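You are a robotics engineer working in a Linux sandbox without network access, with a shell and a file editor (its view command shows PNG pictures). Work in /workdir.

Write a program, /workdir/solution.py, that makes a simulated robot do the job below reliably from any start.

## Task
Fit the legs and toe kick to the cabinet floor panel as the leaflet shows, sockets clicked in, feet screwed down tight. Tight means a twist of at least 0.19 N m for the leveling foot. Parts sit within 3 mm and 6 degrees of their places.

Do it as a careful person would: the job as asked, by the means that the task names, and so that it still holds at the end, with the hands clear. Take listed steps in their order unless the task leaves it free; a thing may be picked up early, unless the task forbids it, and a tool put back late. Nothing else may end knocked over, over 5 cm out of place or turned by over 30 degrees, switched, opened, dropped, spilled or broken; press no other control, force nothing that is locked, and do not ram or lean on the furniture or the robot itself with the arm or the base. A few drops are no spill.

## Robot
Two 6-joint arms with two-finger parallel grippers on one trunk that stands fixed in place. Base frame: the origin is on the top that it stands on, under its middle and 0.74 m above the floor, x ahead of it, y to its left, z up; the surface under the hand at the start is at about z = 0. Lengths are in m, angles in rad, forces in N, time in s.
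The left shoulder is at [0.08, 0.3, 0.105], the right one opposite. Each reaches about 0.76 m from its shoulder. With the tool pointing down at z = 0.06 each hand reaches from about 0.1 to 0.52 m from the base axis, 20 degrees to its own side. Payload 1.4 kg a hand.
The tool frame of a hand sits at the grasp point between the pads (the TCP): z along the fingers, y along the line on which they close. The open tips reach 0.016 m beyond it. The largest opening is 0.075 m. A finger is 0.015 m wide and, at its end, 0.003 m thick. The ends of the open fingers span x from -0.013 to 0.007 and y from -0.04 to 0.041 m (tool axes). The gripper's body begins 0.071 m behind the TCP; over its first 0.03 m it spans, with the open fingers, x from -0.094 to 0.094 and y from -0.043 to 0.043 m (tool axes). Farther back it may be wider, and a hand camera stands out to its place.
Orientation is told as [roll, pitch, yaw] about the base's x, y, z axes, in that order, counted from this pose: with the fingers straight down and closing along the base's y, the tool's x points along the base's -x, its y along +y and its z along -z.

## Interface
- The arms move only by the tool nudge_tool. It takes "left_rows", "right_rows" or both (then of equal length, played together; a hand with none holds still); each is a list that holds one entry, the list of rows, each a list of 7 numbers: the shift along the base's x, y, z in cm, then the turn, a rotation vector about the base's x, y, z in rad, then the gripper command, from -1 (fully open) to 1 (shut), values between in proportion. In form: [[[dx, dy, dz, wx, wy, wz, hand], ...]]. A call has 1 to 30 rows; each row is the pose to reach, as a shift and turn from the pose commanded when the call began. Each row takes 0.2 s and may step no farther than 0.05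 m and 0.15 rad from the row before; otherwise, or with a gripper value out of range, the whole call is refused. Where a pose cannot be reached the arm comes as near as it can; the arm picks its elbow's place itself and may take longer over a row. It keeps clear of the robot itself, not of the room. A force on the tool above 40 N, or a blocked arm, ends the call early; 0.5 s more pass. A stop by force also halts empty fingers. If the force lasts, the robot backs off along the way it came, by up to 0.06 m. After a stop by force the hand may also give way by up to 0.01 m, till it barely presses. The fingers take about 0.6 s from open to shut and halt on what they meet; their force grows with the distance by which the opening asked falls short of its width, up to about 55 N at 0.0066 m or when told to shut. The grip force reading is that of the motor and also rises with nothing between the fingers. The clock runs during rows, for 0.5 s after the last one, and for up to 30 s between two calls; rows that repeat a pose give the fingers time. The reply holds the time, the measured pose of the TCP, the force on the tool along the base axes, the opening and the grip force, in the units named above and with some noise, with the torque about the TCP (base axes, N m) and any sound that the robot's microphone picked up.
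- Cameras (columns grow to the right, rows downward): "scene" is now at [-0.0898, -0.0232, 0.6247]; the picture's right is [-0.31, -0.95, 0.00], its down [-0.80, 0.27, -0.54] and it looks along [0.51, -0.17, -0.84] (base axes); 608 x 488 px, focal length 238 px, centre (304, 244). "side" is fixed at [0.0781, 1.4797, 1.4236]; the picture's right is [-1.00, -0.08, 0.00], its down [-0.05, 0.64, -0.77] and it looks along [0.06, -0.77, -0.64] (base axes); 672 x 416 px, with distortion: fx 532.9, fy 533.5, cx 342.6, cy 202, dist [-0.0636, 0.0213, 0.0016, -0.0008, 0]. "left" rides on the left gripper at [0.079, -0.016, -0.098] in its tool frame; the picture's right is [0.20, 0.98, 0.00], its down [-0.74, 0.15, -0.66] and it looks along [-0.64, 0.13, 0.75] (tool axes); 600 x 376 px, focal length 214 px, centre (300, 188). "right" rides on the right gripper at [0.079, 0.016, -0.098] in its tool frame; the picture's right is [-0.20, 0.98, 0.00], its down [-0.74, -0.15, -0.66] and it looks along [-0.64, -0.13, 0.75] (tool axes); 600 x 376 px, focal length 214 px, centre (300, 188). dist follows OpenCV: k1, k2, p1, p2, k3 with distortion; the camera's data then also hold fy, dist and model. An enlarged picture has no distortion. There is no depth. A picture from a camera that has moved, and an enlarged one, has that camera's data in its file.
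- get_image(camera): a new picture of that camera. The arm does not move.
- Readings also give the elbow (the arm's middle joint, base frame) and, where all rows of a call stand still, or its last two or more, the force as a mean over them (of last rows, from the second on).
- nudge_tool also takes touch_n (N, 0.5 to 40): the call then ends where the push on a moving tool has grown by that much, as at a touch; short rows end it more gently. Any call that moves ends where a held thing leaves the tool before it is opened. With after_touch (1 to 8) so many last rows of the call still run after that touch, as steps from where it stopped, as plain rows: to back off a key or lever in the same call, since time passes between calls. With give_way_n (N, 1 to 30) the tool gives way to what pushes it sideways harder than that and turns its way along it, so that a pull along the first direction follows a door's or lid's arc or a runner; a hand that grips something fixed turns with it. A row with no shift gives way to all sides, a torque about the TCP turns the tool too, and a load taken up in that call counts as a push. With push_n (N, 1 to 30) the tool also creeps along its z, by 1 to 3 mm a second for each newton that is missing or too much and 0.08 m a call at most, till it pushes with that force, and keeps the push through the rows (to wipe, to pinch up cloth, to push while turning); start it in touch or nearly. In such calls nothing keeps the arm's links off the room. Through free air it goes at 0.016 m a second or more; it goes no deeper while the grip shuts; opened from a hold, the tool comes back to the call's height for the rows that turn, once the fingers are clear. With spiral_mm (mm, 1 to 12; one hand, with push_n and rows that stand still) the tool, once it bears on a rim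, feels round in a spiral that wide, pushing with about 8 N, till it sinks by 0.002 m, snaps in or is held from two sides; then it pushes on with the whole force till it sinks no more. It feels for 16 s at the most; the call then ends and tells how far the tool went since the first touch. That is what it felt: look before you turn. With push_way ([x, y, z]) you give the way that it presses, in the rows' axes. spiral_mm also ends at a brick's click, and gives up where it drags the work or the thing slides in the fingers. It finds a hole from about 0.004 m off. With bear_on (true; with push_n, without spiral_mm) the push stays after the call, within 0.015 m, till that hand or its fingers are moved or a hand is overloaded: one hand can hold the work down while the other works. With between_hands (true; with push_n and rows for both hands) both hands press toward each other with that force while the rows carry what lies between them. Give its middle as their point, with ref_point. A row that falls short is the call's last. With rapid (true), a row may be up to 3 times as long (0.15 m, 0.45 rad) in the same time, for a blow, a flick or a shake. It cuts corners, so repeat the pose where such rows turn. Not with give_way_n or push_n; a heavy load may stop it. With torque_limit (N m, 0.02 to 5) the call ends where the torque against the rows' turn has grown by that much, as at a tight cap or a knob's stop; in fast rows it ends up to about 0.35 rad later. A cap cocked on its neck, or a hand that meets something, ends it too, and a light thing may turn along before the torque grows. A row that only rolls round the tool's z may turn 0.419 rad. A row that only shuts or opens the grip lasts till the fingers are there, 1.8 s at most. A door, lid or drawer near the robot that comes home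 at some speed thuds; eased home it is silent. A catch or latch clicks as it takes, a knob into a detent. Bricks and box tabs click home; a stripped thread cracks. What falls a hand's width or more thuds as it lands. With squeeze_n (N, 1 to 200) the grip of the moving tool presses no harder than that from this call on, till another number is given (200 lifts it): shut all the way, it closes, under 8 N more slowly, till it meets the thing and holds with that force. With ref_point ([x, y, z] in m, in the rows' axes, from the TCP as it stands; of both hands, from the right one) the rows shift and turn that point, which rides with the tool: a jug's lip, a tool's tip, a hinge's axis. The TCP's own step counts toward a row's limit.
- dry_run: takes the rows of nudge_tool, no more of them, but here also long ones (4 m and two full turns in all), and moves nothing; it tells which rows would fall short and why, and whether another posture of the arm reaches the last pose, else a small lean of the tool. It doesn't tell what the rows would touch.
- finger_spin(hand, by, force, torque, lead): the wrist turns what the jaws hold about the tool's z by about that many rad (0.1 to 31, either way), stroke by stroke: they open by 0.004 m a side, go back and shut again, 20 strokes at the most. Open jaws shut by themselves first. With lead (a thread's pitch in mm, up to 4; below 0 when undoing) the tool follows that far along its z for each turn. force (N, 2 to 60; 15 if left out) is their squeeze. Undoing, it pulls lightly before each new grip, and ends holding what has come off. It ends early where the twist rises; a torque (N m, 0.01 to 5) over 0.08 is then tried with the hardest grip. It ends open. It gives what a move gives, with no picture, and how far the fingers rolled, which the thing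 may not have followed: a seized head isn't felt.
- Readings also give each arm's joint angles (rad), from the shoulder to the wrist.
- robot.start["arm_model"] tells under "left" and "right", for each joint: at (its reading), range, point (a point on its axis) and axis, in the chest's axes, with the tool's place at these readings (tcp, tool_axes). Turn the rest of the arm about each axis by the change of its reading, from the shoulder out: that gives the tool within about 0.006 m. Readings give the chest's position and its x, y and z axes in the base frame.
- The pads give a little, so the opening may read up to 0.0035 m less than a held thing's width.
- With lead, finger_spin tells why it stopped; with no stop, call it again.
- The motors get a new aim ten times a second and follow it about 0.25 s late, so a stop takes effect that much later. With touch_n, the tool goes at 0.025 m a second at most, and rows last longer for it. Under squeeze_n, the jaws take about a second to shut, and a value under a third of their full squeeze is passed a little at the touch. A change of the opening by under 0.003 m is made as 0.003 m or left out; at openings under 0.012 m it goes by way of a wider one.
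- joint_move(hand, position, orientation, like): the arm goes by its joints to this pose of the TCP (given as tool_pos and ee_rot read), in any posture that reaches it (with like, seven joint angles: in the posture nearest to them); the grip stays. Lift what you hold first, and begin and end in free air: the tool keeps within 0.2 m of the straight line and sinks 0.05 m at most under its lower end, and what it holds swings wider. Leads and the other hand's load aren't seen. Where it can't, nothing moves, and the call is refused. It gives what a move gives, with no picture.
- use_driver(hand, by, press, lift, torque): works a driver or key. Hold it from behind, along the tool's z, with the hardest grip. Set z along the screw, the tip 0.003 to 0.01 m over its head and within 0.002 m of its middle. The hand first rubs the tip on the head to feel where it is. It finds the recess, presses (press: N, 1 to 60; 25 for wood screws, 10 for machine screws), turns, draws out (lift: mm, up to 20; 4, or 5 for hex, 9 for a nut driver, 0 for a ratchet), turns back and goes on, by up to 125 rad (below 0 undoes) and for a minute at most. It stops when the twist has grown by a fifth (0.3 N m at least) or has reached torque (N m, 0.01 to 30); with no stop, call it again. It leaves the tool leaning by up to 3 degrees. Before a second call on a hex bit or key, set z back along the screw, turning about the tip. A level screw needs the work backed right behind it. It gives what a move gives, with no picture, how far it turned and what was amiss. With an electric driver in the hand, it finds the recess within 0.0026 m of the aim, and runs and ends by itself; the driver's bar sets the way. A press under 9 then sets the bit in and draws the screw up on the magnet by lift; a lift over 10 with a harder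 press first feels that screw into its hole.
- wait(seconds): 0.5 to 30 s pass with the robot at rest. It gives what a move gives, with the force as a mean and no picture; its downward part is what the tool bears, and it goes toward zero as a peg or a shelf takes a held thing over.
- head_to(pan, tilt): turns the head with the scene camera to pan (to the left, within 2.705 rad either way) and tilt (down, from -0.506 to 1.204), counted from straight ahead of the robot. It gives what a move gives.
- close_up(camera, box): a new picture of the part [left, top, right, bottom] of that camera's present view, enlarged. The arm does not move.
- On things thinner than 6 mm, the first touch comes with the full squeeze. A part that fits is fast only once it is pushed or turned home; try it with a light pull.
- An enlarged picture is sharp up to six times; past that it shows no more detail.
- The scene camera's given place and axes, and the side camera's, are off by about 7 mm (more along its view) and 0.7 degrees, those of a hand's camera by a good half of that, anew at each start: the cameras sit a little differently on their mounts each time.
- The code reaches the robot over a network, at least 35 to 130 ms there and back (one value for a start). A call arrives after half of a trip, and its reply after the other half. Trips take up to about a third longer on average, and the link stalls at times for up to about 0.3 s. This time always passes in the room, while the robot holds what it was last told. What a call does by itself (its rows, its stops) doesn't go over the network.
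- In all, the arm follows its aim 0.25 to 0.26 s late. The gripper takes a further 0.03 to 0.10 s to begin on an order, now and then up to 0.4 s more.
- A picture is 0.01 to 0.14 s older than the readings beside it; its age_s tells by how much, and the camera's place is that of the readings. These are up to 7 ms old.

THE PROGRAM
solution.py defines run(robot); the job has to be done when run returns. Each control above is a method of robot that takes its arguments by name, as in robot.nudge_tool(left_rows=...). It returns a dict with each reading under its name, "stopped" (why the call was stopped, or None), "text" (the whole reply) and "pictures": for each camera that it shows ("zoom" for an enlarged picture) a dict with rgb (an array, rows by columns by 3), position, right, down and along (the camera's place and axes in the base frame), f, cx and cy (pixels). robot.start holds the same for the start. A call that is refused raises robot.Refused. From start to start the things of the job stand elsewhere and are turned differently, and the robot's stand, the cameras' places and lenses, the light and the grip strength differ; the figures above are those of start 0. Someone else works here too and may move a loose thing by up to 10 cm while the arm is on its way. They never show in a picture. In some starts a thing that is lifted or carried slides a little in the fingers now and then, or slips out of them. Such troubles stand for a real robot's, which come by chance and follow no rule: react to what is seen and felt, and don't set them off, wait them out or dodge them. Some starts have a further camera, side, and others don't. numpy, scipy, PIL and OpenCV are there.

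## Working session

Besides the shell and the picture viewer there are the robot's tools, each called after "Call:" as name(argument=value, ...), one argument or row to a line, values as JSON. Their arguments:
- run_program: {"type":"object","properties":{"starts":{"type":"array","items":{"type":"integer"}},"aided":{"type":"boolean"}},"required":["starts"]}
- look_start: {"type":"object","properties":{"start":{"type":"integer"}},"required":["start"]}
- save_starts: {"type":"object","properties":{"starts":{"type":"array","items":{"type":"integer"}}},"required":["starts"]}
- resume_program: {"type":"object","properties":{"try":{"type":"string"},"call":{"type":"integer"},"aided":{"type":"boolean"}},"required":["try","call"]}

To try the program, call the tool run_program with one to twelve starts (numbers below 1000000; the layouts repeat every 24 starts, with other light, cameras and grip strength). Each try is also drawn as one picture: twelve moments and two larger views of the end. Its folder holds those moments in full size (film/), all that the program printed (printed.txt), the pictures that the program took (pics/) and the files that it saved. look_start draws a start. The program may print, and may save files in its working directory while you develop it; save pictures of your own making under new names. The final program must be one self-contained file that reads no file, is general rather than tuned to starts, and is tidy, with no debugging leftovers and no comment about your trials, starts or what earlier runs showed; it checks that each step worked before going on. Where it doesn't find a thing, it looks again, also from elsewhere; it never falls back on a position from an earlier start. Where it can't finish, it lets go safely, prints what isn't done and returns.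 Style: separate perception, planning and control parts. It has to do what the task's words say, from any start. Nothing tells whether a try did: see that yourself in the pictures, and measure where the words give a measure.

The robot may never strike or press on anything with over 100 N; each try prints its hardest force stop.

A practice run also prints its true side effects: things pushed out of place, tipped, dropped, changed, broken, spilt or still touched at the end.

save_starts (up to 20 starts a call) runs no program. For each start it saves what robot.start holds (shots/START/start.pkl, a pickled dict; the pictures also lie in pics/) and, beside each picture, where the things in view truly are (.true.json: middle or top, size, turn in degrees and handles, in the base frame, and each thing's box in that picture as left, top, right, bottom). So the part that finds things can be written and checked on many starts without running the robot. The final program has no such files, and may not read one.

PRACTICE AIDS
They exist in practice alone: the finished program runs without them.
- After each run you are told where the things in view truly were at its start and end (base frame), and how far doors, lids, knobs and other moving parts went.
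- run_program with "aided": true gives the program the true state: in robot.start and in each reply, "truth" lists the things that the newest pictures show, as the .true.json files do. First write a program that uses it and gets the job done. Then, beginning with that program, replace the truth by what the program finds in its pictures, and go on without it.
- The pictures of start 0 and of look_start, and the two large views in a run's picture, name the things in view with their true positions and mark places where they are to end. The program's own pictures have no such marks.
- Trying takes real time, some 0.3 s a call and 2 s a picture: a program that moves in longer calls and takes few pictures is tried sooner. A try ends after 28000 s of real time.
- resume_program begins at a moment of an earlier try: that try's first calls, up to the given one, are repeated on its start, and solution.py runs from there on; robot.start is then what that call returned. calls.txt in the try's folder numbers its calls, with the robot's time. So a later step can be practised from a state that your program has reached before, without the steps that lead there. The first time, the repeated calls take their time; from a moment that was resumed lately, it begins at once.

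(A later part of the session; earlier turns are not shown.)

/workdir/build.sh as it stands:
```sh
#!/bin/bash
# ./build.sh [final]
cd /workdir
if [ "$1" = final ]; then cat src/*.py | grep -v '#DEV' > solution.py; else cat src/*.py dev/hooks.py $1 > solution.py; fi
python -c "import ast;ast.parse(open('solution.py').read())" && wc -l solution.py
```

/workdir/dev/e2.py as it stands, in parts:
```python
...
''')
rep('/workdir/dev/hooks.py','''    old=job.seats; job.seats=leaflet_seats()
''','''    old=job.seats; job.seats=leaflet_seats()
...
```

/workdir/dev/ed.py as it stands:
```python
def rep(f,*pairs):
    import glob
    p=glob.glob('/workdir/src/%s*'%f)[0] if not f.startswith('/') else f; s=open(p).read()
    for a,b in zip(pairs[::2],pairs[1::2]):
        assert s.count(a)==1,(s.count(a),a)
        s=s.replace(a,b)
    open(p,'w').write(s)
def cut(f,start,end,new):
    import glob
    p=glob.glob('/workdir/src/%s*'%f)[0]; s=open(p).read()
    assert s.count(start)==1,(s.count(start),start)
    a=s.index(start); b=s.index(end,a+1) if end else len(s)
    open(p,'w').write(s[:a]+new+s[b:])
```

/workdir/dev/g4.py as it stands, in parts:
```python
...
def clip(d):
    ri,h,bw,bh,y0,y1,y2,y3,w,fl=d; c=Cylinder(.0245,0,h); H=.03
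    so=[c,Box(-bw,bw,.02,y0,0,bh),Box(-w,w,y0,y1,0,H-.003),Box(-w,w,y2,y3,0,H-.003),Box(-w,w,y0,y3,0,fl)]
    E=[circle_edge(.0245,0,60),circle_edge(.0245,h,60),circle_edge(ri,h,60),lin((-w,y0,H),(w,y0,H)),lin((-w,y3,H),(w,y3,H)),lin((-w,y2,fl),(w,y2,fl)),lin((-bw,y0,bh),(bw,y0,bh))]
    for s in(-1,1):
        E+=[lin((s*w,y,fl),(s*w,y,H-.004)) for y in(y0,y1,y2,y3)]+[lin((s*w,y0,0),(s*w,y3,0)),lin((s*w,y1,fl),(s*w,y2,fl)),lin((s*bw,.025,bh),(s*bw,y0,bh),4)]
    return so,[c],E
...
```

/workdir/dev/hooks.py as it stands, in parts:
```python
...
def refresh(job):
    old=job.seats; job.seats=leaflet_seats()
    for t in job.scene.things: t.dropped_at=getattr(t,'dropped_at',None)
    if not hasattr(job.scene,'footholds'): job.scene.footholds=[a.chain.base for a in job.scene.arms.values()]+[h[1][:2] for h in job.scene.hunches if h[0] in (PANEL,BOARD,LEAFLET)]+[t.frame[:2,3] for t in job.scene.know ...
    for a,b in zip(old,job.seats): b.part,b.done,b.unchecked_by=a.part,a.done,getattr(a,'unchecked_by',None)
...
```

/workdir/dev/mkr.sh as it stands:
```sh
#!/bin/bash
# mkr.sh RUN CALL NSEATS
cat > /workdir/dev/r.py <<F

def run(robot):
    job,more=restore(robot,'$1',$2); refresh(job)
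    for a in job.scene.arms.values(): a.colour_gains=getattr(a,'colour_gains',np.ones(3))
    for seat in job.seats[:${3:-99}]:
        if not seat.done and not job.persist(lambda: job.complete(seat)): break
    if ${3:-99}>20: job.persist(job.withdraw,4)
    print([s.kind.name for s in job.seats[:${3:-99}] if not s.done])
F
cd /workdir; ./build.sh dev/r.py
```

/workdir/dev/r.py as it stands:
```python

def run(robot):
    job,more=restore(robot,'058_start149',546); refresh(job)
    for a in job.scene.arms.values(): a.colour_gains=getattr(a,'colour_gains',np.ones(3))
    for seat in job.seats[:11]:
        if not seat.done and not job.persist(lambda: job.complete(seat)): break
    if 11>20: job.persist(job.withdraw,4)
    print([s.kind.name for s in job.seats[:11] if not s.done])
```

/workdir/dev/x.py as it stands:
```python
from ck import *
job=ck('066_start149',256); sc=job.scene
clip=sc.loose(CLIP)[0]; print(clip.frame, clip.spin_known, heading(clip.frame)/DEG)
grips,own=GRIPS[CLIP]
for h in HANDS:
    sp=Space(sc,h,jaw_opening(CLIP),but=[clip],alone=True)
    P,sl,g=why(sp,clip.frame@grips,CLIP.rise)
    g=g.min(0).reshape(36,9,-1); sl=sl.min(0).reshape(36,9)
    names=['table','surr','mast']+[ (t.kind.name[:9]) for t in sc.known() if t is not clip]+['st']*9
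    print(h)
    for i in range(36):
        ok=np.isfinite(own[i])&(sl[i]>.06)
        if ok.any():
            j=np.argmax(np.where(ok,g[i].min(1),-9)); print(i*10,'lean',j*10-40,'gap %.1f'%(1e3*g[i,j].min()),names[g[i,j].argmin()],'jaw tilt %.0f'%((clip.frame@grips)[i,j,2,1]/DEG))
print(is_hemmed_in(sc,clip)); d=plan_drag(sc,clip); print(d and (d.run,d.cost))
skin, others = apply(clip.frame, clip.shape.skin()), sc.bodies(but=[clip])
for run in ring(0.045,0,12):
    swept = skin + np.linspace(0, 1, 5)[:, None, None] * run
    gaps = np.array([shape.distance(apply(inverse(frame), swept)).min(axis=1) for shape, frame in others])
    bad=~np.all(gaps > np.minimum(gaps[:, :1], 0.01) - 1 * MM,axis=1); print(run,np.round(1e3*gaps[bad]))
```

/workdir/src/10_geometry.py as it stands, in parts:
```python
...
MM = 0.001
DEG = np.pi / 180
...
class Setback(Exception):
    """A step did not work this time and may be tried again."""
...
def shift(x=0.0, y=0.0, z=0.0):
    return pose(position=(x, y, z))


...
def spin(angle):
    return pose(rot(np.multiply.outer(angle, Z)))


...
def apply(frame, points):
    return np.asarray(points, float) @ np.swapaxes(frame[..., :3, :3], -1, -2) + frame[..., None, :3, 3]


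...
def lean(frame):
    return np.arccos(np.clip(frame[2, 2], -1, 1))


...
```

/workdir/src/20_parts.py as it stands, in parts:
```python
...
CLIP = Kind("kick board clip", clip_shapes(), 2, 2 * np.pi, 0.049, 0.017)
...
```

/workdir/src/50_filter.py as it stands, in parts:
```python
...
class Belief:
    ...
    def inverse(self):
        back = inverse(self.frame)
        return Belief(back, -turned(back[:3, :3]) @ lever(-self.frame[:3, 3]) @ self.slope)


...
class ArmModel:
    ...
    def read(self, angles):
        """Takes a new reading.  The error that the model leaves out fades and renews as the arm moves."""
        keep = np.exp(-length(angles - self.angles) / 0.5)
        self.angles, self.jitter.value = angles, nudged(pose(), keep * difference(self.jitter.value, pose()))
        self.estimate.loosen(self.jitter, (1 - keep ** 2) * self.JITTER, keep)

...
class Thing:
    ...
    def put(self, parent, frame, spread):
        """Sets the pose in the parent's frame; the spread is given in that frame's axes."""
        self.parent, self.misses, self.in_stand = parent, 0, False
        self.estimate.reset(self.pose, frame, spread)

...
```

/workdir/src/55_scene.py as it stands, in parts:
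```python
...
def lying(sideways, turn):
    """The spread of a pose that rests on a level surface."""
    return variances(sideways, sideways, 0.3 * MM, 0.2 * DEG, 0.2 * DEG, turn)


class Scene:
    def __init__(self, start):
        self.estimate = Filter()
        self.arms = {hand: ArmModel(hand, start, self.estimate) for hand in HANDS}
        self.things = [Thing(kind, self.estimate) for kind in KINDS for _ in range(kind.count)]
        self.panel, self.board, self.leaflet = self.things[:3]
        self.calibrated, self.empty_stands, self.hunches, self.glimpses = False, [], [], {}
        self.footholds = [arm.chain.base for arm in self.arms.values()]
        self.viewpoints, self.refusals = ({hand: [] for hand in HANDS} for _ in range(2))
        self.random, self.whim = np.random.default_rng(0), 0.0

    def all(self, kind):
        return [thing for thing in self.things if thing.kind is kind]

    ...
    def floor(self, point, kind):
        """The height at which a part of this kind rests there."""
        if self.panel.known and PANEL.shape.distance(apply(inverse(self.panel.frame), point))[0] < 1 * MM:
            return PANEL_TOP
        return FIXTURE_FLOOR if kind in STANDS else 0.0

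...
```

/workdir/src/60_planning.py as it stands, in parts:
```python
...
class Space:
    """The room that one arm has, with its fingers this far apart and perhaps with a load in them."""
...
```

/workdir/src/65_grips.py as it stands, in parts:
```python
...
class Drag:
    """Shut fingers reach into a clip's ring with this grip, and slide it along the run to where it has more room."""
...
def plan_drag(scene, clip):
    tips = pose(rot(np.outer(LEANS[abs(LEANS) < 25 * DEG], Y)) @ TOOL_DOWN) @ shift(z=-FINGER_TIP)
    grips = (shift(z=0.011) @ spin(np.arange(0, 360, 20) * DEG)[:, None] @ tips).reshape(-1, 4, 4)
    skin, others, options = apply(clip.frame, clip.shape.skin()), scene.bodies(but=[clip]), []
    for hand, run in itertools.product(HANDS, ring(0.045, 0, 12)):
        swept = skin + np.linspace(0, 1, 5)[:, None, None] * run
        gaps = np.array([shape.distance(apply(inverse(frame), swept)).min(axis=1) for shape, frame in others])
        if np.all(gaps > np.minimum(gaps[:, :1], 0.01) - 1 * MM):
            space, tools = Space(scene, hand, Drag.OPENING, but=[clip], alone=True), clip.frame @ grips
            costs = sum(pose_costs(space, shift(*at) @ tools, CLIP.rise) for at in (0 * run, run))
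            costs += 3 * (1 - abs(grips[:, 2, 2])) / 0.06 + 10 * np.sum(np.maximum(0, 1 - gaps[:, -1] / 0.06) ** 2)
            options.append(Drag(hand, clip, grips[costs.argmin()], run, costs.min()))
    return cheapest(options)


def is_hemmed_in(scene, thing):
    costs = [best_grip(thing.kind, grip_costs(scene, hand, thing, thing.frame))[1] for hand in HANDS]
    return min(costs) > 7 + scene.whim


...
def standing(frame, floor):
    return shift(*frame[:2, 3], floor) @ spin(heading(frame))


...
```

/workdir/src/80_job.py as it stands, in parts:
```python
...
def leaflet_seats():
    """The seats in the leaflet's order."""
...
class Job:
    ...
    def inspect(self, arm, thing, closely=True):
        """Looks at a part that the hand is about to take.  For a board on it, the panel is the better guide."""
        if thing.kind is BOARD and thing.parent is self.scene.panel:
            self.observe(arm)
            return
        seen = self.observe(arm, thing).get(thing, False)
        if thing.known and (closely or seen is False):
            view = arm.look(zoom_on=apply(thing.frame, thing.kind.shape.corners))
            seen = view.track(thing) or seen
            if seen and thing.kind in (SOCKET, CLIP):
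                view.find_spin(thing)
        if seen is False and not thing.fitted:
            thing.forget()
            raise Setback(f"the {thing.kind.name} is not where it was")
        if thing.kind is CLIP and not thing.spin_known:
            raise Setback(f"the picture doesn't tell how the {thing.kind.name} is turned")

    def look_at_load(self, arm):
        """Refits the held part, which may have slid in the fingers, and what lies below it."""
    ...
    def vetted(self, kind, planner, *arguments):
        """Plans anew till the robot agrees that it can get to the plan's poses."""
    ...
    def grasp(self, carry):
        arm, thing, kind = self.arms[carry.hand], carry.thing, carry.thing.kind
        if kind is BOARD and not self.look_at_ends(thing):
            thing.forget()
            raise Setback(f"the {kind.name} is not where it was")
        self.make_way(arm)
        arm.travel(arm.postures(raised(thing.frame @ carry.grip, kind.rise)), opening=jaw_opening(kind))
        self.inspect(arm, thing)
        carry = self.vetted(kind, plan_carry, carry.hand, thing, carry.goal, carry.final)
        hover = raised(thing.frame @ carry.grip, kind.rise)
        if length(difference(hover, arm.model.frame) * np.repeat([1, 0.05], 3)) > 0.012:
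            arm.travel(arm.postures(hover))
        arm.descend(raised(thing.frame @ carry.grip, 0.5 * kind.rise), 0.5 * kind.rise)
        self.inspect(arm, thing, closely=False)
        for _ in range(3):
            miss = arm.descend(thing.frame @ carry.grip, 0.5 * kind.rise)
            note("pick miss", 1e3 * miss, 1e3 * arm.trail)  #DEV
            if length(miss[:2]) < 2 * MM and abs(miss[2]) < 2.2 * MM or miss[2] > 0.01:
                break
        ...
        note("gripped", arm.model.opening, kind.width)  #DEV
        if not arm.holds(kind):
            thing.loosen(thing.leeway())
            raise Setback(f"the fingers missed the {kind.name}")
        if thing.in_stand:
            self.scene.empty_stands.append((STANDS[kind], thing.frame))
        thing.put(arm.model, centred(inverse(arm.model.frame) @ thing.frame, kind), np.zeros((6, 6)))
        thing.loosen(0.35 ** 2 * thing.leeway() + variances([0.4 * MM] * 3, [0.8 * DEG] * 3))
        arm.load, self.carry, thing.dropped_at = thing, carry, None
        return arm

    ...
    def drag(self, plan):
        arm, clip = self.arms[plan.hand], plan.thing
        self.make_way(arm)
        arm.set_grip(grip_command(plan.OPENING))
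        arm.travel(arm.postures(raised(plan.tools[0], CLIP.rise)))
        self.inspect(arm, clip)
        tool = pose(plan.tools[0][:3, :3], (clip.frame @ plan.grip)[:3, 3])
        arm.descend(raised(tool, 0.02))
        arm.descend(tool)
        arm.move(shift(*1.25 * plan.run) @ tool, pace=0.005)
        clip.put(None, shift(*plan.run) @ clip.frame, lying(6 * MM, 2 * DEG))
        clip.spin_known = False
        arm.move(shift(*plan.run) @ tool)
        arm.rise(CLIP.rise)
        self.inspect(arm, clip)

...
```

```bash
cd /workdir/dev; sed -i "s/'066_start149',256/'066_start149',226/; s/clip=sc.loose(CLIP)\[0\]/clip=max(sc.loose(CLIP),key=lambda t:lean(t.frame))/" x.py; python x.py
```

```text
[[ 0.67  0.74 -0.    0.29]
 [-0.69  0.63  0.37  0.04]
 [ 0.27 -0.24  0.93  0.01]
 [ 0.    0.    0.    1.  ]] True -45.73070333108089
left
0 lean -30 gap -10.5 toe kick  jaw tilt -14
10 lean -30 gap -9.6 toe kick  jaw tilt -16
20 lean -40 gap -7.7 toe kick  jaw tilt -19
30 lean -20 gap -9.6 toe kick  jaw tilt -20
40 lean -40 gap -12.5 toe kick  jaw tilt -21
320 lean -40 gap -20.5 table jaw tilt -1
330 lean -20 gap -13.8 toe kick  jaw tilt -4
340 lean -20 gap -11.7 toe kick  jaw tilt -8
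350 lean 0 gap -12.9 toe kick  jaw tilt -11
right
0 lean 40 gap -5.4 toe kick  jaw tilt -14
40 lean -40 gap -12.5 toe kick  jaw tilt -21
150 lean -20 gap -12.8 toe kick  jaw tilt 4
160 lean -30 gap -12.3 toe kick  jaw tilt 8
170 lean -40 gap -13.9 toe kick  jaw tilt 11
True
None
[0.04 0.   0.  ] [[19. 12.  7.  5.  7.]]
[0.04 0.02 0.  ] [[ 2. -4. -5. -6. -4.]]
[0.02 0.04 0.  ] [[ 2. -5. -5. -6. -5.]]
[0.   0.04 0.  ] [[ 2. -5. -4. -5. -6.]
 [ 2. -3. -3. -3. -3.]]
[-0.02  0.04  0.  ] [[  2.  -5.  -5.  -5.  -6.]
 [  2.  -7.  -8. -11. -11.]]
[-0.04  0.02  0.  ] [[  2.  -4.  -5.  -5.  -4.]
 [  2.  -5. -11. -11. -11.]]
[-0.04  0.    0.  ] [[  2.  -6. -10.  -9. -10.]]
[-0.04 -0.02  0.  ] [[-1. -3. -5. -6. -7.]
 [ 2. -4. -2. -3.  3.]]
[-0.02 -0.04  0.  ] [[-1. -4. -7. -9. -9.]
 [19. 16. 12.  8.  8.]
 [ 2. -1.  6. 10. 19.]]
[-0.   -0.04  0.  ] [[-1. -5. -7. -9. -9.]
 [19. 11.  2. -2. -3.]]
[ 0.02 -0.04  0.  ] [[-1. -4. -7. -9. -9.]
 [19.  8.  0. -4. -7.]]
[ 0.04 -0.02  0.  ] [[-1. -3. -5. -6. -8.]
 [19.  9.  2. -4. -8.]]
```

```bash
cd /workdir/dev; cat > e1.py <<'F'
from ed import *
rep('65','''        if np.all(gaps > np.minimum(gaps[:, :1], 0.01) - 1 * MM):''','''        if np.all(gaps > np.minimum(gaps[:, :1], 0.01 / (1 + scene.whim)) - 1 * MM):''')
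F
python e1.py; python - <<'F'
s=open('drop.py').read()
import re
s=re.sub(r'DROPS=\[.*\]\n','DROPS=[None,(-0.138,0.05),(-0.137,-0.03),(0.138,0.02),(0.0,0.208)]\n',s,count=1)
open('drop.py','w').write(s)
F
cd ..; ./build.sh dev/drop.py
```

```text
2705 solution.py
```

Call:
resume_program(
  try="runs/058_start149",
  call=205,
  aided=true,
)

```text
start 149: the program ran to its end; ended at 672 s after 176 calls; force stops 0; side effects: none; picture: runs/067_start149/film.png
truly, at the start (base frame, m): leg post middle [0.21, -0.425, 0.057], turned -90.0 degrees; leg post middle [0.28, -0.425, 0.057], turned -90.0 degrees; leg post middle [0.35, -0.425, 0.057], turned -90.0 degrees; leg post middle [0.42, -0.425, 0.057], turned -90.0 degrees; kick board clip middle [0.478, 0.166, 0.015], turned -56.0 degrees; kick board clip middle [0.413, 0.293, 0.015], turned -86.0 degrees; toe kick board middle [0.365, 0.08, 0.042], turned 0.0 degrees; leg socket middle [0.101, 0.083, 0.019], turned -59.0 degrees; leveling foot middle [0.103, -0.48, 0.02], turned -83.0 degrees; leg socket middle [0.192, 0.189, 0.019], turned -78.0 degrees; leveling foot middle [0.152, -0.577, 0.02], turned -52.0 degrees; leg socket middle [0.293, 0.154, 0.019], turned -87.0 degrees; leveling foot middle [0.31, -0.519, 0.02], turned -88.0 degrees; leg socket middle [0.29, 0.234, 0.019], turned -75.0 degrees; leveling foot middle [0.36, -0.615, 0.02], turned -52.0 degrees; screw box middle [0.359, -0.89, 0.298], turned -88.0 degrees
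truly, at the end (base frame, m): leg post middle [0.21, -0.425, 0.057], turned -90.0 degrees; leg post middle [0.28, -0.425, 0.057], turned -90.0 degrees; leg post middle [0.35, -0.425, 0.057], turned -90.0 degrees; leg post middle [0.42, -0.425, 0.057], turned -90.0 degrees; kick board clip middle [0.446, -0.161, 0.023], turned -175.0 degrees; kick board clip middle [0.369, -0.034, 0.037], turned -90.0 degrees; toe kick board middle [0.365, 0.08, 0.042], turned 0.0 degrees; leg socket middle [0.225, -0.305, 0.027], turned -91.0 degrees; leveling foot middle [0.103, -0.48, 0.02], turned -83.0 degrees; leg socket middle [0.355, -0.304, 0.027], turned 150.0 degrees; leveling foot middle [0.152, -0.577, 0.02], turned -52.0 degrees; leg socket middle [0.225, -0.035, 0.027], turned -91.0 degrees; leveling foot middle [0.31, -0.519, 0.02], turned -88.0 degrees; leg socket middle [0.355, -0.034, 0.027], turned -91.0 degrees; leveling foot middle [0.36, -0.615, 0.02], turned -52.0 degrees; cabinet floor panel middle [0.3, -0.169, 0.009], turned -90.0 degrees
Setback: dropped
Setback: dropped
Setback: dropped
Setback: no hand can do this with the kick board clip
Setback: no hand can do this with the kick board clip
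Setback: the kick board clip is not where it was
Setback: no hand can do this with the kick board clip
Setback: the kick board clip is not where it was
Setback: the kick board clip is not where it was
Setback: no hand can do this with the kick board clip
Setback: no hand can do this with the kick board clip
Setback: no hand can do this with the kick board clip
```

```bash
cd /workdir; grep -n -E "DROP|SETBACK|CARRY|DRAG|LOST|FOUND|FORGET|FITTED|gripped|pick miss|MOVED|GAVE" runs/067_start149/out.txt | cut -c1-230
```

```text
2:[205 0s] CARRY left kick board clip [ 0.4   0.29 -0.  ] [ 0.35 -0.04  0.02] True 8.349337336028531 [ -1.75  -9.9  -19.95]
11:[212 10s] pick miss [-0.46  1.01  1.36  0.56 -0.24 -0.41] [-0.02  0.09  4.62 -0.83 -8.07 -1.07]
13:[213 12s] gripped 0.0462 0.049
53:[234 69s] FITTED kick board clip [ 0.05  0.31 -0.14 -1.27 -2.89 -6.53] 
55:[234 70s] CARRY left kick board clip [ 0.46  0.15 -0.  ] [ 0.1 -0.1  0. ] False 11.997804356916381 [ 0.  0. 20.]
65:[242 80s] pick miss [  1.32   0.27   8.33  -7.41 -14.58  -3.17] [ 0.67  0.11  5.67  2.35 -4.14 -0.29]
67:[243 82s] pick miss [ 0.5  -0.66  2.68 -7.76 -8.42 -0.34] [ 1.02 -0.35  7.55 -1.53 -8.35 -0.46]
69:[244 84s] pick miss [ 0.31  0.18 -1.01 -2.07 -3.92 -0.65] [  1.24  -0.22   6.84  -2.56 -10.31  -0.78]
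71:[245 86s] gripped 0.0462 0.049
85:[256 108s] CARRY right kick board clip [ 0.1 -0.1  0. ] [ 0.35 -0.31  0.02] True 6.830676347483673 [0. 0. 0.]
104:[264 122s] pick miss [-0.1   0.03 -0.72  6.27  1.95  2.41] [-0.38  0.85  3.22  3.9  -1.08  1.9 ]
106:[265 123s] gripped 0.048 0.049
114:[273 132s] DROP -0.138 0.05 {'name': 'kick board clip', 'centre': [0.153, -0.114, 0.026], 'size': [0.049, 0.076, 0.03], 'yaw': -83.0, 'tilt': 17, 'foot_top_z': [-0.001, 0.052]}
115:[273 132s] SETBACK dropped 
116:[273 132s] LOST kick board clip 0.0
130:[276 137s]     FOUND kick board clip q 0.84 n 103 s 3.1 d 0.30 [ 143 -117    4] True err [-5.6 -3.6 -1.4] yaw -7.8 tilt 17/29.9
135:[277 139s] CARRY right kick board clip [ 0.14 -0.12  0.  ] [ 0.35 -0.31  0.02] True 7.52530641819463 [  0.   0. -10.]
154:[284 148s] pick miss [ 0.02  0.02 -0.31  3.   -3.2   2.85] [-0.31  0.48  3.07  4.41 -2.87  0.26]
156:[285 150s] gripped 0.0477 0.049
164:[293 160s] DROP -0.137 -0.03 {'name': 'kick board clip', 'centre': [0.154, -0.197, 0.026], 'size': [0.049, 0.076, 0.03], 'yaw': -76.0, 'tilt': 17, 'foot_top_z': [-0.001, 0.053]}
165:[293 160s] SETBACK dropped 
166:[293 160s] LOST kick board clip 0.0
183:[297 167s]     FOUND kick board clip q 0.62 n 111 s 1.7 d 0.34 [ 133 -201    3] True err [-12.2  -3.7  -4.7] yaw -13.9 tilt 17/17.7
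194:[312 177s] DRAG right [ 0.13 -0.2   0.  ] [0.   0.04 0.  ] 19.9404578783312 [ 1.59  2.39 -5.63]
199:[316 182s]    MOVED kick board clip 0.38 [ 4.61 -2.57  1.06 -0.07 -1.1  -2.84]
223:[327 196s] CARRY right kick board clip [ 0.13 -0.18  0.  ] [ 0.35 -0.31  0.02] True 9.070000111743955 [0. 0. 0.]
240:[336 204s] pick miss [ 0.19 -0.47 -1.53  1.64  0.01 -3.52] [-0.65  0.35  3.59  1.13 -1.51 -0.23]
242:[337 206s] gripped 0.048 0.049
249:[344 216s] DROP 0.138 0.02 {'name': 'kick board clip', 'centre': [0.446, -0.161, 0.023], 'size': [0.049, 0.076, 0.03], 'yaw': -175.0, 'tilt': 24, 'foot_top_z': [-0.003, 0.049]}
250:[344 216s] SETBACK dropped 
251:[344 216s] LOST kick board clip 0.0
268:[347 222s]     FOUND kick board clip q 0.70 n 69 s 1.8 d 0.40 [ 415 -148   26] True err [-11.1  12.4   9.1] yaw 86.1 tilt 24/29.7
273:[347 223s] CARRY right kick board clip [ 0.42 -0.15  0.03] [ 0.35 -0.31  0.02] True 13.403859304541893 [ 10.47 -39.07  28.76]
284:[350 230s] SETBACK no hand can do this with the kick board clip 
286:[350 231s] SETBACK no hand can do this with the kick board clip 
302:[353 238s]     FOUND kick board clip q 0.67 n 73 s 12.2 d 0.43 [ 406 -127   24] True err [-19.9  33.6   7.9] yaw -88.8 tilt 24/28.7
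306:[353 240s] CARRY right kick board clip [ 0.41 -0.13  0.02] [ 0.34 -0.31  0.02] True 11.980432782897177 [  7.85 -29.31  29.31]
315:[357 248s] SETBACK the kick board clip is not where it was 
329:[359 254s]     FOUND kick board clip q 0.66 n 112 s 0.5 d 0.32 [ 428 -152   13] True err [ 1.3  9.3 -2. ] yaw 84.9 tilt 24/23.7
333:[359 255s] SETBACK no hand can do this with the kick board clip 
346:[361 261s]     FOUND kick board clip q 0.66 n 112 s 10.1 d 0.37 [ 420 -159   13] True err [-5.6  2.3 -7.4] yaw 83.9 tilt 24/39.9
349:[362 264s] CARRY right kick board clip [ 0.42 -0.16  0.01] [ 0.35 -0.31  0.02] True 14.918350663117135 [  0. -40.   0.]
356:[365 268s] SETBACK the kick board clip is not where it was 
374:[367 273s]     FOUND kick board clip q 0.65 n 112 s 7.5 d 0.37 [ 408 -161   24] True err [-17.1   0.3   3. ] yaw 84.2 tilt 24/40.7
378:[367 274s] CARRY right kick board clip [ 0.41 -0.16  0.02] [ 0.35 -0.31  0.02] True 13.097137949296144 [ 10.47 -39.07  28.76]
385:[370 279s] SETBACK the kick board clip is not where it was 
402:[372 284s]     FOUND kick board clip q 0.65 n 112 s 3.9 d 0.39 [ 429 -148   12] True err [ 2.6 10.9 -3.5] yaw 82.5 tilt 24/26.0
406:[372 285s] SETBACK no hand can do this with the kick board clip 
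419:[374 293s]     FOUND kick board clip q 0.67 n 91 s 0.2 d 0.36 [ 432 -148    8] True err [ 5.1 12.4 -6.4] yaw 85.3 tilt 24/23.0
422:[374 293s] CARRY right kick board clip [ 0.43 -0.15  0.01] [ 0.35 -0.31  0.02] True 10.61449110061365 [  0. -30.   0.]
428:[377 299s]    MOVED kick board clip 0.59 [ 0.24  0.12 -0.29 64.06 -1.01 90.54]
430:[377 299s] SETBACK no hand can do this with the kick board clip 
432:[378 301s] CARRY right kick board clip [ 0.43 -0.15  0.01] [ 0.28 -0.16  0.02] False 26.376585754563436 [ 13.95 -38.34  38.34]
442:[381 305s] SETBACK no hand can do this with the kick board clip 
443:[381 305s] GAVE UP
```

```bash
cd /workdir/dev; cat > e1.py <<'F'
from ed import *
rep('65','''    grips = (shift(z=0.011) @ spin(np.arange(0, 360, 20) * DEG)[:, None] @ tips).reshape(-1, 4, 4)
''','''    inside = shift(*apply(clip.frame, 0.011 * Z)[0])
    tools = (inside @ spin(np.arange(0, 360, 20) * DEG)[:, None] @ tips).reshape(-1, 4, 4)
''','''            space, tools = Space(scene, hand, Drag.OPENING, but=[clip], alone=True), clip.frame @ grips
''','''            space = Space(scene, hand, Drag.OPENING, but=[clip], alone=True)
''','''3 * (1 - abs(grips[:, 2, 2]))''','''3 * (1 - abs(tools[:, 2, 2]))''',
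'''Drag(hand, clip, grips[costs.argmin()], run''','''Drag(hand, clip, inverse(clip.frame) @ tools[costs.argmin()], run''',
'''    return min(costs) > 7 + scene.whim
''','''    return min(costs) > (7 if lean(thing.frame) < 10 * DEG else 4) + scene.whim
''')
rep('80','''        clip.put(None, shift(*plan.run) @ clip.frame, lying(6 * MM, 2 * DEG))
''','''        slid = shift(*plan.run) @ clip.frame
        clip.put(None, standing(slid, self.scene.floor(slid[:3, 3] * (1, 1, 0), CLIP)), lying(6 * MM, 2 * DEG))
''')
F
python e1.py; python - <<'F'
s=open('drop.py').read()
import re
s=re.sub(r'DROPS=\[.*\]\n','DROPS=[None,(0.138,0.02),(0.0,0.208),(-0.138,0.0)]\n',s,count=1)
open('drop.py','w').write(s)
F
cd ..; ./build.sh dev/drop.py
```

```text
2707 solution.py
```

Call:
resume_program(
  try="runs/058_start149",
  call=205,
  aided=true,
)

```text
start 149: the program ran to its end; ended at 870 s after 352 calls; force stops 0; side effects: none; picture: runs/068_start149/film.png
truly, at the start (base frame, m): leg post middle [0.21, -0.425, 0.057], turned -90.0 degrees; leg post middle [0.28, -0.425, 0.057], turned -90.0 degrees; leg post middle [0.35, -0.425, 0.057], turned -90.0 degrees; leg post middle [0.42, -0.425, 0.057], turned -90.0 degrees; kick board clip middle [0.478, 0.166, 0.015], turned -56.0 degrees; kick board clip middle [0.413, 0.293, 0.015], turned -86.0 degrees; toe kick board middle [0.365, 0.08, 0.042], turned 0.0 degrees; leg socket middle [0.101, 0.083, 0.019], turned -59.0 degrees; leveling foot middle [0.103, -0.48, 0.02], turned -83.0 degrees; leg socket middle [0.192, 0.189, 0.019], turned -78.0 degrees; leveling foot middle [0.152, -0.577, 0.02], turned -52.0 degrees; leg socket middle [0.293, 0.154, 0.019], turned -87.0 degrees; leveling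 foot middle [0.31, -0.519, 0.02], turned -88.0 degrees; leg socket middle [0.29, 0.234, 0.019], turned -75.0 degrees; leveling foot middle [0.36, -0.615, 0.02], turned -52.0 degrees; screw box middle [0.359, -0.89, 0.298], turned -88.0 degrees
truly, at the end (base frame, m): leg post middle [0.21, -0.425, 0.057], turned -90.0 degrees; leg post middle [0.28, -0.425, 0.057], turned -90.0 degrees; kick board clip middle [0.451, -0.145, 0.015], turned 180.0 degrees; kick board clip middle [0.369, -0.034, 0.037], turned -90.0 degrees; toe kick board middle [0.365, 0.08, 0.042], turned 0.0 degrees; leg socket middle [0.225, -0.305, 0.027], turned -91.0 degrees; leveling foot middle [0.103, -0.48, 0.02], turned -83.0 degrees; leg socket middle [0.355, -0.304, 0.027], turned 150.0 degrees; leveling foot middle [0.152, -0.577, 0.02], turned -52.0 degrees; leg socket middle [0.225, -0.035, 0.027], turned -91.0 degrees; leveling foot middle [0.31, -0.519, 0.02], turned -88.0 degrees; leg socket middle [0.355, -0.034, 0.027], turned -91.0 degrees; leveling foot middle [0.36, -0.615, 0.02], turned -52.0 degrees; cabinet floor panel middle [0.3, -0.169, 0.009], turned -90.0 degrees; cabinet base leaflet middle [0.573, -0.277, 0.133], turned -92.0 degrees
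Setback: dropped
Setback: the kick board clip gets no nearer to its place
Setback: the kick board clip gets no nearer to its place
Setback: the kick board clip gets no nearer to its place
Setback: the picture doesn't tell how the kick board clip is turned
Setback: the picture doesn't tell how the kick board clip is turned
Setback: the picture doesn't tell how the kick board clip is turned
Setback: the picture doesn't tell how the kick board clip is turned
Setback: the picture doesn't tell how the kick board clip is turned
Setback: the picture doesn't tell how the kick board clip is turned
Setback: the picture doesn't tell how the kick board clip is turned
Setback: the picture doesn't tell how the kick board clip is turned
```

```bash
cd /workdir; grep -n -E "DROP|SETBACK|CARRY|DRAG|LOST|FOUND|FORGET|FITTED|gripped|MOVED|GAVE" runs/068_start149/out.txt | cut -c1-200
```

```text
2:[205 0s] CARRY left kick board clip [ 0.4   0.29 -0.  ] [ 0.35 -0.04  0.02] True 8.349337336028531 [ -1.75  -9.9  -19.95]
13:[213 10s] gripped 0.0462 0.049
53:[233 51s] FITTED kick board clip [  0.13   0.24  -0.17  -2.98  -1.55 -12.12] 
55:[233 52s] CARRY left kick board clip [ 0.46  0.15 -0.  ] [ 0.1 -0.1  0. ] False 12.012430585505303 [ 0.  0. 20.]
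70:[244 65s] gripped 0.0459 0.049
84:[255 87s] CARRY right kick board clip [ 0.1 -0.1  0. ] [ 0.35 -0.31  0.02] True 6.848402583139199 [0. 0. 0.]
105:[264 104s] gripped 0.048 0.049
114:[273 119s] DROP 0.138 0.02 {'name': 'kick board clip', 'centre': [0.452, -0.159, 0.015], 'size': [0.049, 0.076, 0.03], 'yaw': 178.0, 'tilt': 0, 'foot_top_z': [0.0, 0.03]}
115:[273 119s] SETBACK dropped 
116:[273 119s] LOST kick board clip 0.0
130:[276 127s]     FOUND kick board clip q 0.71 n 111 s 0.1 d 0.31 [ 445 -148    0] True err [ 6.8 11.5 -0.1] yaw -88.0 tilt 0/0.0
135:[276 128s] DRAG right [ 0.44 -0.15 -0.  ] [-0.   -0.04  0.  ] 17.688635401883033 [ -0.  -0. 120.]
154:[287 145s] DRAG right [ 0.44 -0.19 -0.  ] [0.   0.04 0.  ] 20.57168769545056 [  0. -10.  -0.]
173:[298 163s] DRAG right [ 0.44 -0.15  0.  ] [-0.   -0.04  0.  ] 18.50501848890065 [ -0. -10.  -0.]
177:[301 166s]    MOVED kick board clip 0.53 [ 0.43 -1.48 -0.06  0.88 -0.08  3.21]
191:[309 177s] DRAG right [ 0.44 -0.2   0.  ] [0.   0.04 0.  ] 19.816687540562565 [  0. -10.  -0.]
210:[320 191s] DRAG right [ 0.44 -0.15  0.  ] [-0.   -0.04  0.  ] 18.88719766231496 [  0. -10.   0.]
215:[324 194s]    MOVED kick board clip 0.56 [ 0.26 -0.65 -0.15  1.49 -0.07  1.04]
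229:[331 205s] DRAG right [ 0.44 -0.2   0.  ] [0.   0.04 0.  ] 18.195320929582593 [ -0. -10.   0.]
247:[342 219s] SETBACK the kick board clip gets no nearer to its place 
249:[342 219s] DRAG right [ 0.44 -0.16  0.  ] [0.   0.04 0.  ] 18.00998394920171 [ -0. -10.  -0.]
267:[353 233s] DRAG right [ 0.44 -0.11  0.  ] [-0.   -0.04  0.  ] 17.70972286552023 [ -0. -10.   0.]
273:[357 237s]    MOVED kick board clip 0.5 [ 0.28 -0.75 -0.09  1.1   0.37 -0.25]
286:[364 247s] DRAG right [ 0.44 -0.16  0.  ] [0.   0.04 0.  ] 17.689708940954215 [  0. -10.  -0.]
304:[375 260s] DRAG right [ 0.44 -0.12  0.  ] [-0.   -0.04  0.  ] 17.721163992754303 [ -0. -10.   0.]
322:[386 273s] DRAG right [ 0.44 -0.17  0.  ] [0.   0.04 0.  ] 17.606463193249684 [  0. -10.  -0.]
340:[397 287s] DRAG right [ 0.44 -0.12  0.  ] [-0.   -0.04  0.  ] 17.826515380811337 [ -0. -10.   0.]
345:[400 289s]    MOVED kick board clip 0.41 [ 0.64 -1.73 -0.1   0.59 -0.04 -1.52]
359:[408 300s] SETBACK the kick board clip gets no nearer to its place 
361:[408 301s] DRAG right [ 0.44 -0.17 -0.  ] [0.   0.04 0.  ] 17.53992606675285 [ -0. -10.   0.]
379:[419 314s] DRAG right [ 0.44 -0.12  0.  ] [-0.   -0.04  0.  ] 17.849279823312067 [  0. -10.  -0.]
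384:[422 316s]    MOVED kick board clip 0.49 [ 0.76 -1.15  0.02  0.12 -0.14 -1.27]
398:[430 327s] DRAG right [ 0.44 -0.17  0.  ] [0.   0.04 0.  ] 17.847947740410405 [ -0. -10.   0.]
416:[441 340s] DRAG right [ 0.44 -0.13  0.  ] [-0.   -0.04  0.  ] 17.881996550515943 [ -0. -10.   0.]
421:[444 342s]    MOVED kick board clip 0.49 [ 0.29 -1.44 -0.08  0.16 -0.34  5.11]
435:[452 353s] DRAG right [ 0.44 -0.17  0.  ] [0.   0.04 0.  ] 17.453534720658126 [  0. -10.   0.]
438:[455 354s]    MOVED floor panel 0.87 [ 1.6   1.02  0.43 -0.67 -1.41  0.57]
441:[456 355s]    MOVED kick board clip 0.36 [-1.11 -0.28 -0.4   0.79  0.86 -0.52]
455:[463 365s] DRAG right [ 0.44 -0.13  0.  ] [-0.   -0.04  0.  ] 17.932322105945108 [ -0. -10.  -0.]
461:[467 368s]    MOVED kick board clip 0.54 [ 0.71 -0.62 -0.13  0.21 -0.09 -1.37]
474:[474 379s] SETBACK the kick board clip gets no nearer to its place 
476:[474 379s] DRAG right [ 0.44 -0.18  0.  ] [0.   0.04 0.  ] 17.549356609508973 [ -0. -10.  -0.]
493:[485 392s] DRAG right [ 0.44 -0.13  0.  ] [-0.   -0.04  0.  ] 17.88391335465336 [  0. -10.   0.]
497:[488 394s]    MOVED kick board clip 0.53 [ 0.74 -1.24 -0.07  0.21 -0.5   3.1 ]
511:[496 404s] DRAG right [ 0.44 -0.18  0.  ] [0.   0.04 0.  ] 17.455896692515143 [ -0. -10.  -0.]
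529:[507 416s] DRAG right [ 0.44 -0.14  0.  ] [-0.   -0.04  0.  ] 17.814509977657444 [ -0.   0. -80.]
549:[518 429s] DRAG right [ 0.44 -0.18 -0.  ] [0.   0.04 0.  ] 17.373340025506018 [ -0.  -0. -80.]
568:[529 440s] SETBACK the picture doesn't tell how the kick board clip is turned 
570:[529 440s] DRAG right [ 0.44 -0.13 -0.  ] [-0.   -0.04  0.  ] 17.21203027162752 [ -0.   0. -80.]
574:[532 442s]    MOVED kick board clip 0.64 [ 0.98 -2.76 -0.07  2.36 -0.36 -1.72]
579:[533 443s] SETBACK the picture doesn't tell how the kick board clip is turned 
581:[533 443s] DRAG right [ 0.44 -0.14 -0.  ] [0.   0.04 0.  ] 18.792707884221034 [ -0.  -0. -80.]
589:[537 445s] SETBACK the picture doesn't tell how the kick board clip is turned 
591:[537 445s] DRAG right [ 0.44 -0.13 -0.  ] [-0.   -0.04  0.  ] 17.19069119912037 [ -0.   0. -80.]
599:[541 448s] SETBACK the picture doesn't tell how the kick board clip is turned 
601:[541 448s] DRAG right [ 0.44 -0.13 -0.  ] [-0.   -0.04  0.  ] 17.201498143718094 [ -0.   0. -80.]
609:[545 450s] SETBACK the picture doesn't tell how the kick board clip is turned 
611:[545 451s] DRAG right [ 0.44 -0.13 -0.  ] [-0.   -0.04  0.  ] 17.202249113994064 [ -0.   0. -80.]
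619:[549 453s] SETBACK the picture doesn't tell how the kick board clip is turned 
621:[549 453s] DRAG right [ 0.44 -0.13 -0.  ] [-0.   -0.04  0.  ] 17.198332879177492 [ -0.   0. -80.]
629:[553 456s] SETBACK the picture doesn't tell how the kick board clip is turned 
631:[553 456s] DRAG right [ 0.44 -0.13 -0.  ] [-0.   -0.04  0.  ] 17.197870566351305 [ -0.   0. -80.]
639:[557 459s] SETBACK the picture doesn't tell how the kick board clip is turned 
640:[557 459s] GAVE UP
```

```bash
cd /workdir/dev; cat > e1.py <<'F'
from ed import *
rep('65','''def is_hemmed_in(scene, thing):
''','''def is_hemmed_in(scene, thing):
    """Whether a part is too awkward to take as it lies.  Each drag that didn't help makes do with more."""
''','''(7 if lean(thing.frame) < 10 * DEG else 4) + scene.whim''','''(7 if lean(thing.frame) < 10 * DEG else 4) + scene.whim + scene.drags ** 2''')
rep('55','''        self.random, self.whim = np.random.default_rng(0), 0.0''','''        self.random, self.whim, self.drags = np.random.default_rng(0), 0.0, 0''')
rep('80','''        if thing.kind is CLIP and not thing.spin_known:
            raise Setback(f"the picture doesn't tell how the {thing.kind.name} is turned")

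''','''
''','''        self.inspect(arm, thing)
        carry = self.vetted(''','''        self.inspect(arm, thing)
        if kind is CLIP and not thing.spin_known:
            raise Setback(f"the picture doesn't tell how the {kind.name} is turned")
        carry = self.vetted(''','''        arm.load, self.carry, thing.dropped_at = thing, carry, None''','''        arm.load, self.carry, thing.dropped_at, self.scene.drags = thing, carry, None, 0''',
'''        clip.spin_known = False
''','''        clip.spin_known = False
        self.scene.drags += 1
''')
rep('/workdir/dev/hooks.py',"    old=job.seats; job.seats=leaflet_seats()\n","    old=job.seats; job.seats=leaflet_seats(); job.scene.drags=getattr(job.scene,'drags',0)\n")
F
python e1.py; cd ..; ls runs/068_start149/*.pkl | head -20; dev/mkr.sh 068_start149 276 6
```

```text
runs/068_start149/ck_205.pkl
runs/068_start149/ck_233.pkl
runs/068_start149/ck_276.pkl
runs/068_start149/ck_342.pkl
runs/068_start149/ck_408.pkl
runs/068_start149/ck_474.pkl
runs/068_start149/ck_529.pkl
runs/068_start149/ck_533.pkl
runs/068_start149/ck_537.pkl
runs/068_start149/ck_541.pkl
runs/068_start149/ck_545.pkl
runs/068_start149/ck_549.pkl
runs/068_start149/ck_553.pkl
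runs/068_start149/log.pkl
2691 solution.py
```

Call:
resume_program(
  try="runs/068_start149",
  call=276,
  aided=true,
)

```text
start 149: the program ran to its end; ended at 1271 s after 557 calls; force stops 0; side effects: none; picture: runs/069_start149/film.png
truly, at the start (base frame, m): leg post middle [0.21, -0.425, 0.057], turned -90.0 degrees; leg post middle [0.28, -0.425, 0.057], turned -90.0 degrees; leg post middle [0.35, -0.425, 0.057], turned -90.0 degrees; leg post middle [0.42, -0.425, 0.057], turned -90.0 degrees; kick board clip middle [0.478, 0.166, 0.015], turned -56.0 degrees; kick board clip middle [0.413, 0.293, 0.015], turned -86.0 degrees; toe kick board middle [0.365, 0.08, 0.042], turned 0.0 degrees; leg socket middle [0.101, 0.083, 0.019], turned -59.0 degrees; leveling foot middle [0.103, -0.48, 0.02], turned -83.0 degrees; leg socket middle [0.192, 0.189, 0.019], turned -78.0 degrees; leveling foot middle [0.152, -0.577, 0.02], turned -52.0 degrees; leg socket middle [0.293, 0.154, 0.019], turned -87.0 degrees; leveling foot middle [0.31, -0.519, 0.02], turned -88.0 degrees; leg socket middle [0.29, 0.234, 0.019], turned -75.0 degrees; leveling foot middle [0.36, -0.615, 0.02], turned -52.0 degrees; screw box middle [0.359, -0.89, 0.298], turned -88.0 degrees
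truly, at the end (base frame, m): leg post middle [0.21, -0.425, 0.057], turned -90.0 degrees; leg post middle [0.28, -0.425, 0.057], turned -90.0 degrees; kick board clip middle [0.457, -0.125, 0.015], turned 179.0 degrees; kick board clip middle [0.369, -0.034, 0.037], turned -90.0 degrees; toe kick board middle [0.365, 0.08, 0.042], turned 0.0 degrees; leg socket middle [0.225, -0.305, 0.027], turned -91.0 degrees; leveling foot middle [0.103, -0.48, 0.02], turned -83.0 degrees; leg socket middle [0.355, -0.304, 0.027], turned 150.0 degrees; leveling foot middle [0.152, -0.577, 0.02], turned -52.0 degrees; leg socket middle [0.225, -0.035, 0.027], turned -91.0 degrees; leveling foot middle [0.31, -0.519, 0.02], turned -88.0 degrees; leg socket middle [0.355, -0.034, 0.027], turned -91.0 degrees; leveling foot middle [0.36, -0.615, 0.02], turned -52.0 degrees; cabinet floor panel middle [0.3, -0.169, 0.009], turned -90.0 degrees; cabinet base leaflet middle [0.576, -0.276, 0.133], turned -93.0 degrees
Setback: the kick board clip is not where it was
Setback: no hand can do this with the kick board clip
Setback: the kick board clip gets no nearer to its place
Setback: the kick board clip gets no nearer to its place
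Setback: the kick board clip gets no nearer to its place
Setback: no hand can do this with the kick board clip
Setback: the kick board clip gets no nearer to its place
Setback: the kick board clip gets no nearer to its place
Setback: the kick board clip gets no nearer to its place
Setback: no hand can do this with the kick board clip
['kick board clip']
```

```bash
cd /workdir; grep -n -E "DROP|SETBACK|CARRY|DRAG|LOST|FOUND|FORGET|FITTED|gripped|GAVE" runs/069_start149/out.txt | cut -c1-200
```

```text
2:[276 0s] DRAG right [ 0.44 -0.15 -0.  ] [0.   0.04 0.  ] 18.332533695049065 [ 3.49 -9.59 39.9 ]
10:[280 5s] SETBACK the kick board clip is not where it was 
25:[282 10s]     FOUND kick board clip q 0.59 n 112 s 15.1 d 0.35 [ 425 -159   17] True err [-0.1  4.1 -0.2] yaw 87.5 tilt 24/29.4
29:[282 11s] DRAG right [ 0.43 -0.16  0.02] [0.02 0.04 0.  ] 14.791499691835536 [ -0. -10.  -0.]
47:[293 28s] DRAG right [ 0.44 -0.14 -0.  ] [-0.   -0.04  0.  ] 17.642176489426863 [ -0.  -0. -80.]
67:[304 43s] DRAG right [ 0.44 -0.18 -0.  ] [0.   0.04 0.  ] 16.83423711823923 [ -0.   0. -80.]
88:[315 60s] CARRY right kick board clip [ 0.45 -0.14  0.  ] [ 0.32 -0.18  0.02] False 18.269455708566987 [ 13.08  -3.5  149.5 ]
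98:[319 67s] SETBACK no hand can do this with the kick board clip 
100:[319 67s] DRAG right [ 0.45 -0.14 -0.  ] [-0.   -0.04  0.  ] 17.167535870548118 [ -0.  -0. 120.]
118:[330 86s] DRAG right [ 0.44 -0.18 -0.  ] [0.   0.04 0.  ] 20.320313423348377 [ -0. -10.   0.]
135:[341 102s] DRAG right [ 0.44 -0.14  0.  ] [-0.   -0.04  0.  ] 18.338914085195565 [  0. -10.  -0.]
153:[352 116s] DRAG right [ 0.44 -0.19  0.  ] [0.   0.04 0.  ] 19.615990496279085 [  0. -10.   0.]
170:[363 131s] DRAG right [ 0.44 -0.14  0.  ] [-0.   -0.04  0.  ] 18.408121730167533 [ -0. -10.  -0.]
188:[374 145s] DRAG right [ 0.44 -0.19  0.  ] [0.   0.04 0.  ] 19.682682466115835 [  0. -10.  -0.]
207:[385 158s] SETBACK the kick board clip gets no nearer to its place 
209:[385 158s] DRAG right [ 0.44 -0.14  0.  ] [-0.   -0.04  0.  ] 18.42901232718382 [  0. -10.  -0.]
229:[396 172s] DRAG right [ 0.44 -0.19  0.  ] [0.   0.04 0.  ] 18.179889219101867 [ -0. -10.   0.]
246:[407 184s] DRAG right [ 0.44 -0.15  0.  ] [-0.   -0.04  0.  ] 18.323056383330574 [  0. -10.  -0.]
264:[418 197s] DRAG right [ 0.44 -0.2   0.  ] [0.   0.04 0.  ] 18.317754472987797 [ -0. -10.   0.]
282:[429 209s] DRAG right [ 0.44 -0.15  0.  ] [-0.   -0.04  0.  ] 18.329863724994755 [  0. -10.   0.]
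300:[440 221s] DRAG right [ 0.44 -0.2   0.  ] [0.   0.04 0.  ] 18.585917491701352 [ -0. -10.   0.]
317:[451 232s] SETBACK the kick board clip gets no nearer to its place 
319:[451 233s] DRAG right [ 0.44 -0.15  0.  ] [0.   0.04 0.  ] 18.18395515756898 [ -0. -10.  -0.]
337:[462 247s] DRAG right [ 0.44 -0.11  0.  ] [-0.   -0.04  0.  ] 17.717076697597932 [  0. -10.  -0.]
355:[473 260s] DRAG right [ 0.44 -0.16  0.  ] [0.   0.04 0.  ] 18.639044327684527 [ -0. -10.  -0.]
373:[484 273s] DRAG right [ 0.44 -0.11  0.  ] [-0.   -0.04  0.  ] 17.657515125475502 [  0. -10.   0.]
392:[495 286s] DRAG right [ 0.44 -0.16  0.  ] [0.   0.04 0.  ] 17.589016224714108 [ -0. -10.  -0.]
410:[506 300s] DRAG right [ 0.44 -0.12  0.  ] [-0.   -0.04  0.  ] 17.683146859560477 [ -0. -10.  -0.]
428:[517 313s] SETBACK the kick board clip gets no nearer to its place 
430:[517 313s] DRAG right [ 0.44 -0.17  0.  ] [0.   0.04 0.  ] 17.297983281380265 [  0. -10.  -0.]
448:[528 327s] DRAG right [ 0.44 -0.12  0.  ] [-0.   -0.04  0.  ] 17.700357528686343 [ -0. -10.  -0.]
466:[539 342s] DRAG right [ 0.44 -0.17  0.  ] [0.   0.04 0.  ] 17.36140488387354 [ -0.  -0. -80.]
485:[550 357s] DRAG right [ 0.44 -0.13 -0.  ] [-0.   -0.04  0.  ] 17.17606625849553 [ -0.   0. -80.]
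505:[561 370s] DRAG right [ 0.44 -0.17 -0.  ] [0.   0.04 0.  ] 16.646737874064424 [  0.   0. -80.]
525:[572 385s] CARRY right kick board clip [ 0.45 -0.13 -0.  ] [ 0.28 -0.18  0.02] False 19.915885277176756 [ 26.1   -6.99 148.02]
535:[576 392s] SETBACK no hand can do this with the kick board clip 
537:[576 392s] DRAG right [ 0.45 -0.13 -0.  ] [-0.   -0.04  0.  ] 17.478071253433548 [ -0.   0. 120.]
555:[587 407s] DRAG right [ 0.44 -0.17 -0.  ] [0.   0.04 0.  ] 20.454779613275303 [ -0. -10.  -0.]
573:[598 424s] DRAG right [ 0.44 -0.13  0.  ] [-0.   -0.04  0.  ] 18.688390711890552 [  0. -10.   0.]
591:[609 441s] DRAG right [ 0.44 -0.18  0.  ] [0.   0.04 0.  ] 19.473387315572804 [  0. -10.  -0.]
608:[620 456s] DRAG right [ 0.44 -0.13  0.  ] [-0.   -0.04  0.  ] 18.51442435464531 [ -0. -10.  -0.]
627:[631 472s] DRAG right [ 0.44 -0.18  0.  ] [0.   0.04 0.  ] 17.845813750362964 [ -0. -10.   0.]
645:[642 487s] SETBACK the kick board clip gets no nearer to its place 
647:[642 487s] DRAG right [ 0.44 -0.13  0.  ] [-0.   -0.04  0.  ] 18.1802173128909 [  0. -10.   0.]
666:[653 501s] DRAG right [ 0.44 -0.18  0.  ] [0.   0.04 0.  ] 18.283109310011177 [  0. -10.  -0.]
683:[664 516s] DRAG right [ 0.44 -0.14  0.  ] [-0.   -0.04  0.  ] 18.10941310156399 [ -0. -10.  -0.]
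700:[675 531s] DRAG right [ 0.44 -0.19  0.  ] [0.   0.04 0.  ] 17.817230128167783 [ -0. -10.   0.]
717:[686 546s] DRAG right [ 0.44 -0.14 -0.  ] [-0.   -0.04  0.  ] 18.166823758421362 [  0. -10.  -0.]
734:[697 561s] DRAG right [ 0.44 -0.19  0.  ] [0.   0.04 0.  ] 17.72210136159818 [ -0. -10.  -0.]
751:[708 575s] SETBACK the kick board clip gets no nearer to its place 
753:[708 576s] DRAG right [ 0.44 -0.15  0.  ] [-0.   -0.04  0.  ] 18.098968678113206 [ -0. -10.   0.]
770:[719 590s] DRAG right [ 0.44 -0.19  0.  ] [0.   0.04 0.  ] 17.83192953425392 [ -0. -10.   0.]
787:[730 604s] DRAG right [ 0.44 -0.15  0.  ] [0.   0.04 0.  ] 18.09478297833826 [  0. -10.  -0.]
807:[741 618s] DRAG right [ 0.44 -0.11  0.  ] [-0.   -0.04  0.  ] 17.547598738856063 [  0. -10.   0.]
826:[752 633s] DRAG right [ 0.44 -0.16  0.  ] [0.   0.04 0.  ] 17.699722098027358 [ -0. -10.   0.]
844:[763 647s] DRAG right [ 0.44 -0.11  0.  ] [-0.   -0.04  0.  ] 17.692584517471804 [  0. -10.   0.]
863:[774 664s] SETBACK the kick board clip gets no nearer to its place 
865:[774 664s] DRAG right [ 0.44 -0.16  0.  ] [0.   0.04 0.  ] 17.50398768943585 [  0. -10.   0.]
883:[785 678s] DRAG right [ 0.44 -0.12  0.  ] [-0.   -0.04  0.  ] 17.644611560866714 [  0.   0. -80.]
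901:[796 693s] DRAG right [ 0.44 -0.15 -0.  ] [-0.   -0.04  0.  ] 17.44771363989723 [ -0.   0. -80.]
921:[807 708s] DRAG right [ 0.44 -0.19  0.  ] [0.   0.04 0.  ] 16.961210462516277 [ -0.   0. -80.]
941:[818 722s] DRAG right [ 0.45 -0.15  0.  ] [0.   0.04 0.  ] 17.037391218729585 [ -0.   0. -80.]
962:[829 739s] CARRY right kick board clip [ 0.45 -0.11  0.  ] [ 0.28 -0.14  0.02] False 19.895302596455174 [ 26.1   -6.99 148.02]
972:[833 746s] SETBACK no hand can do this with the kick board clip 
```

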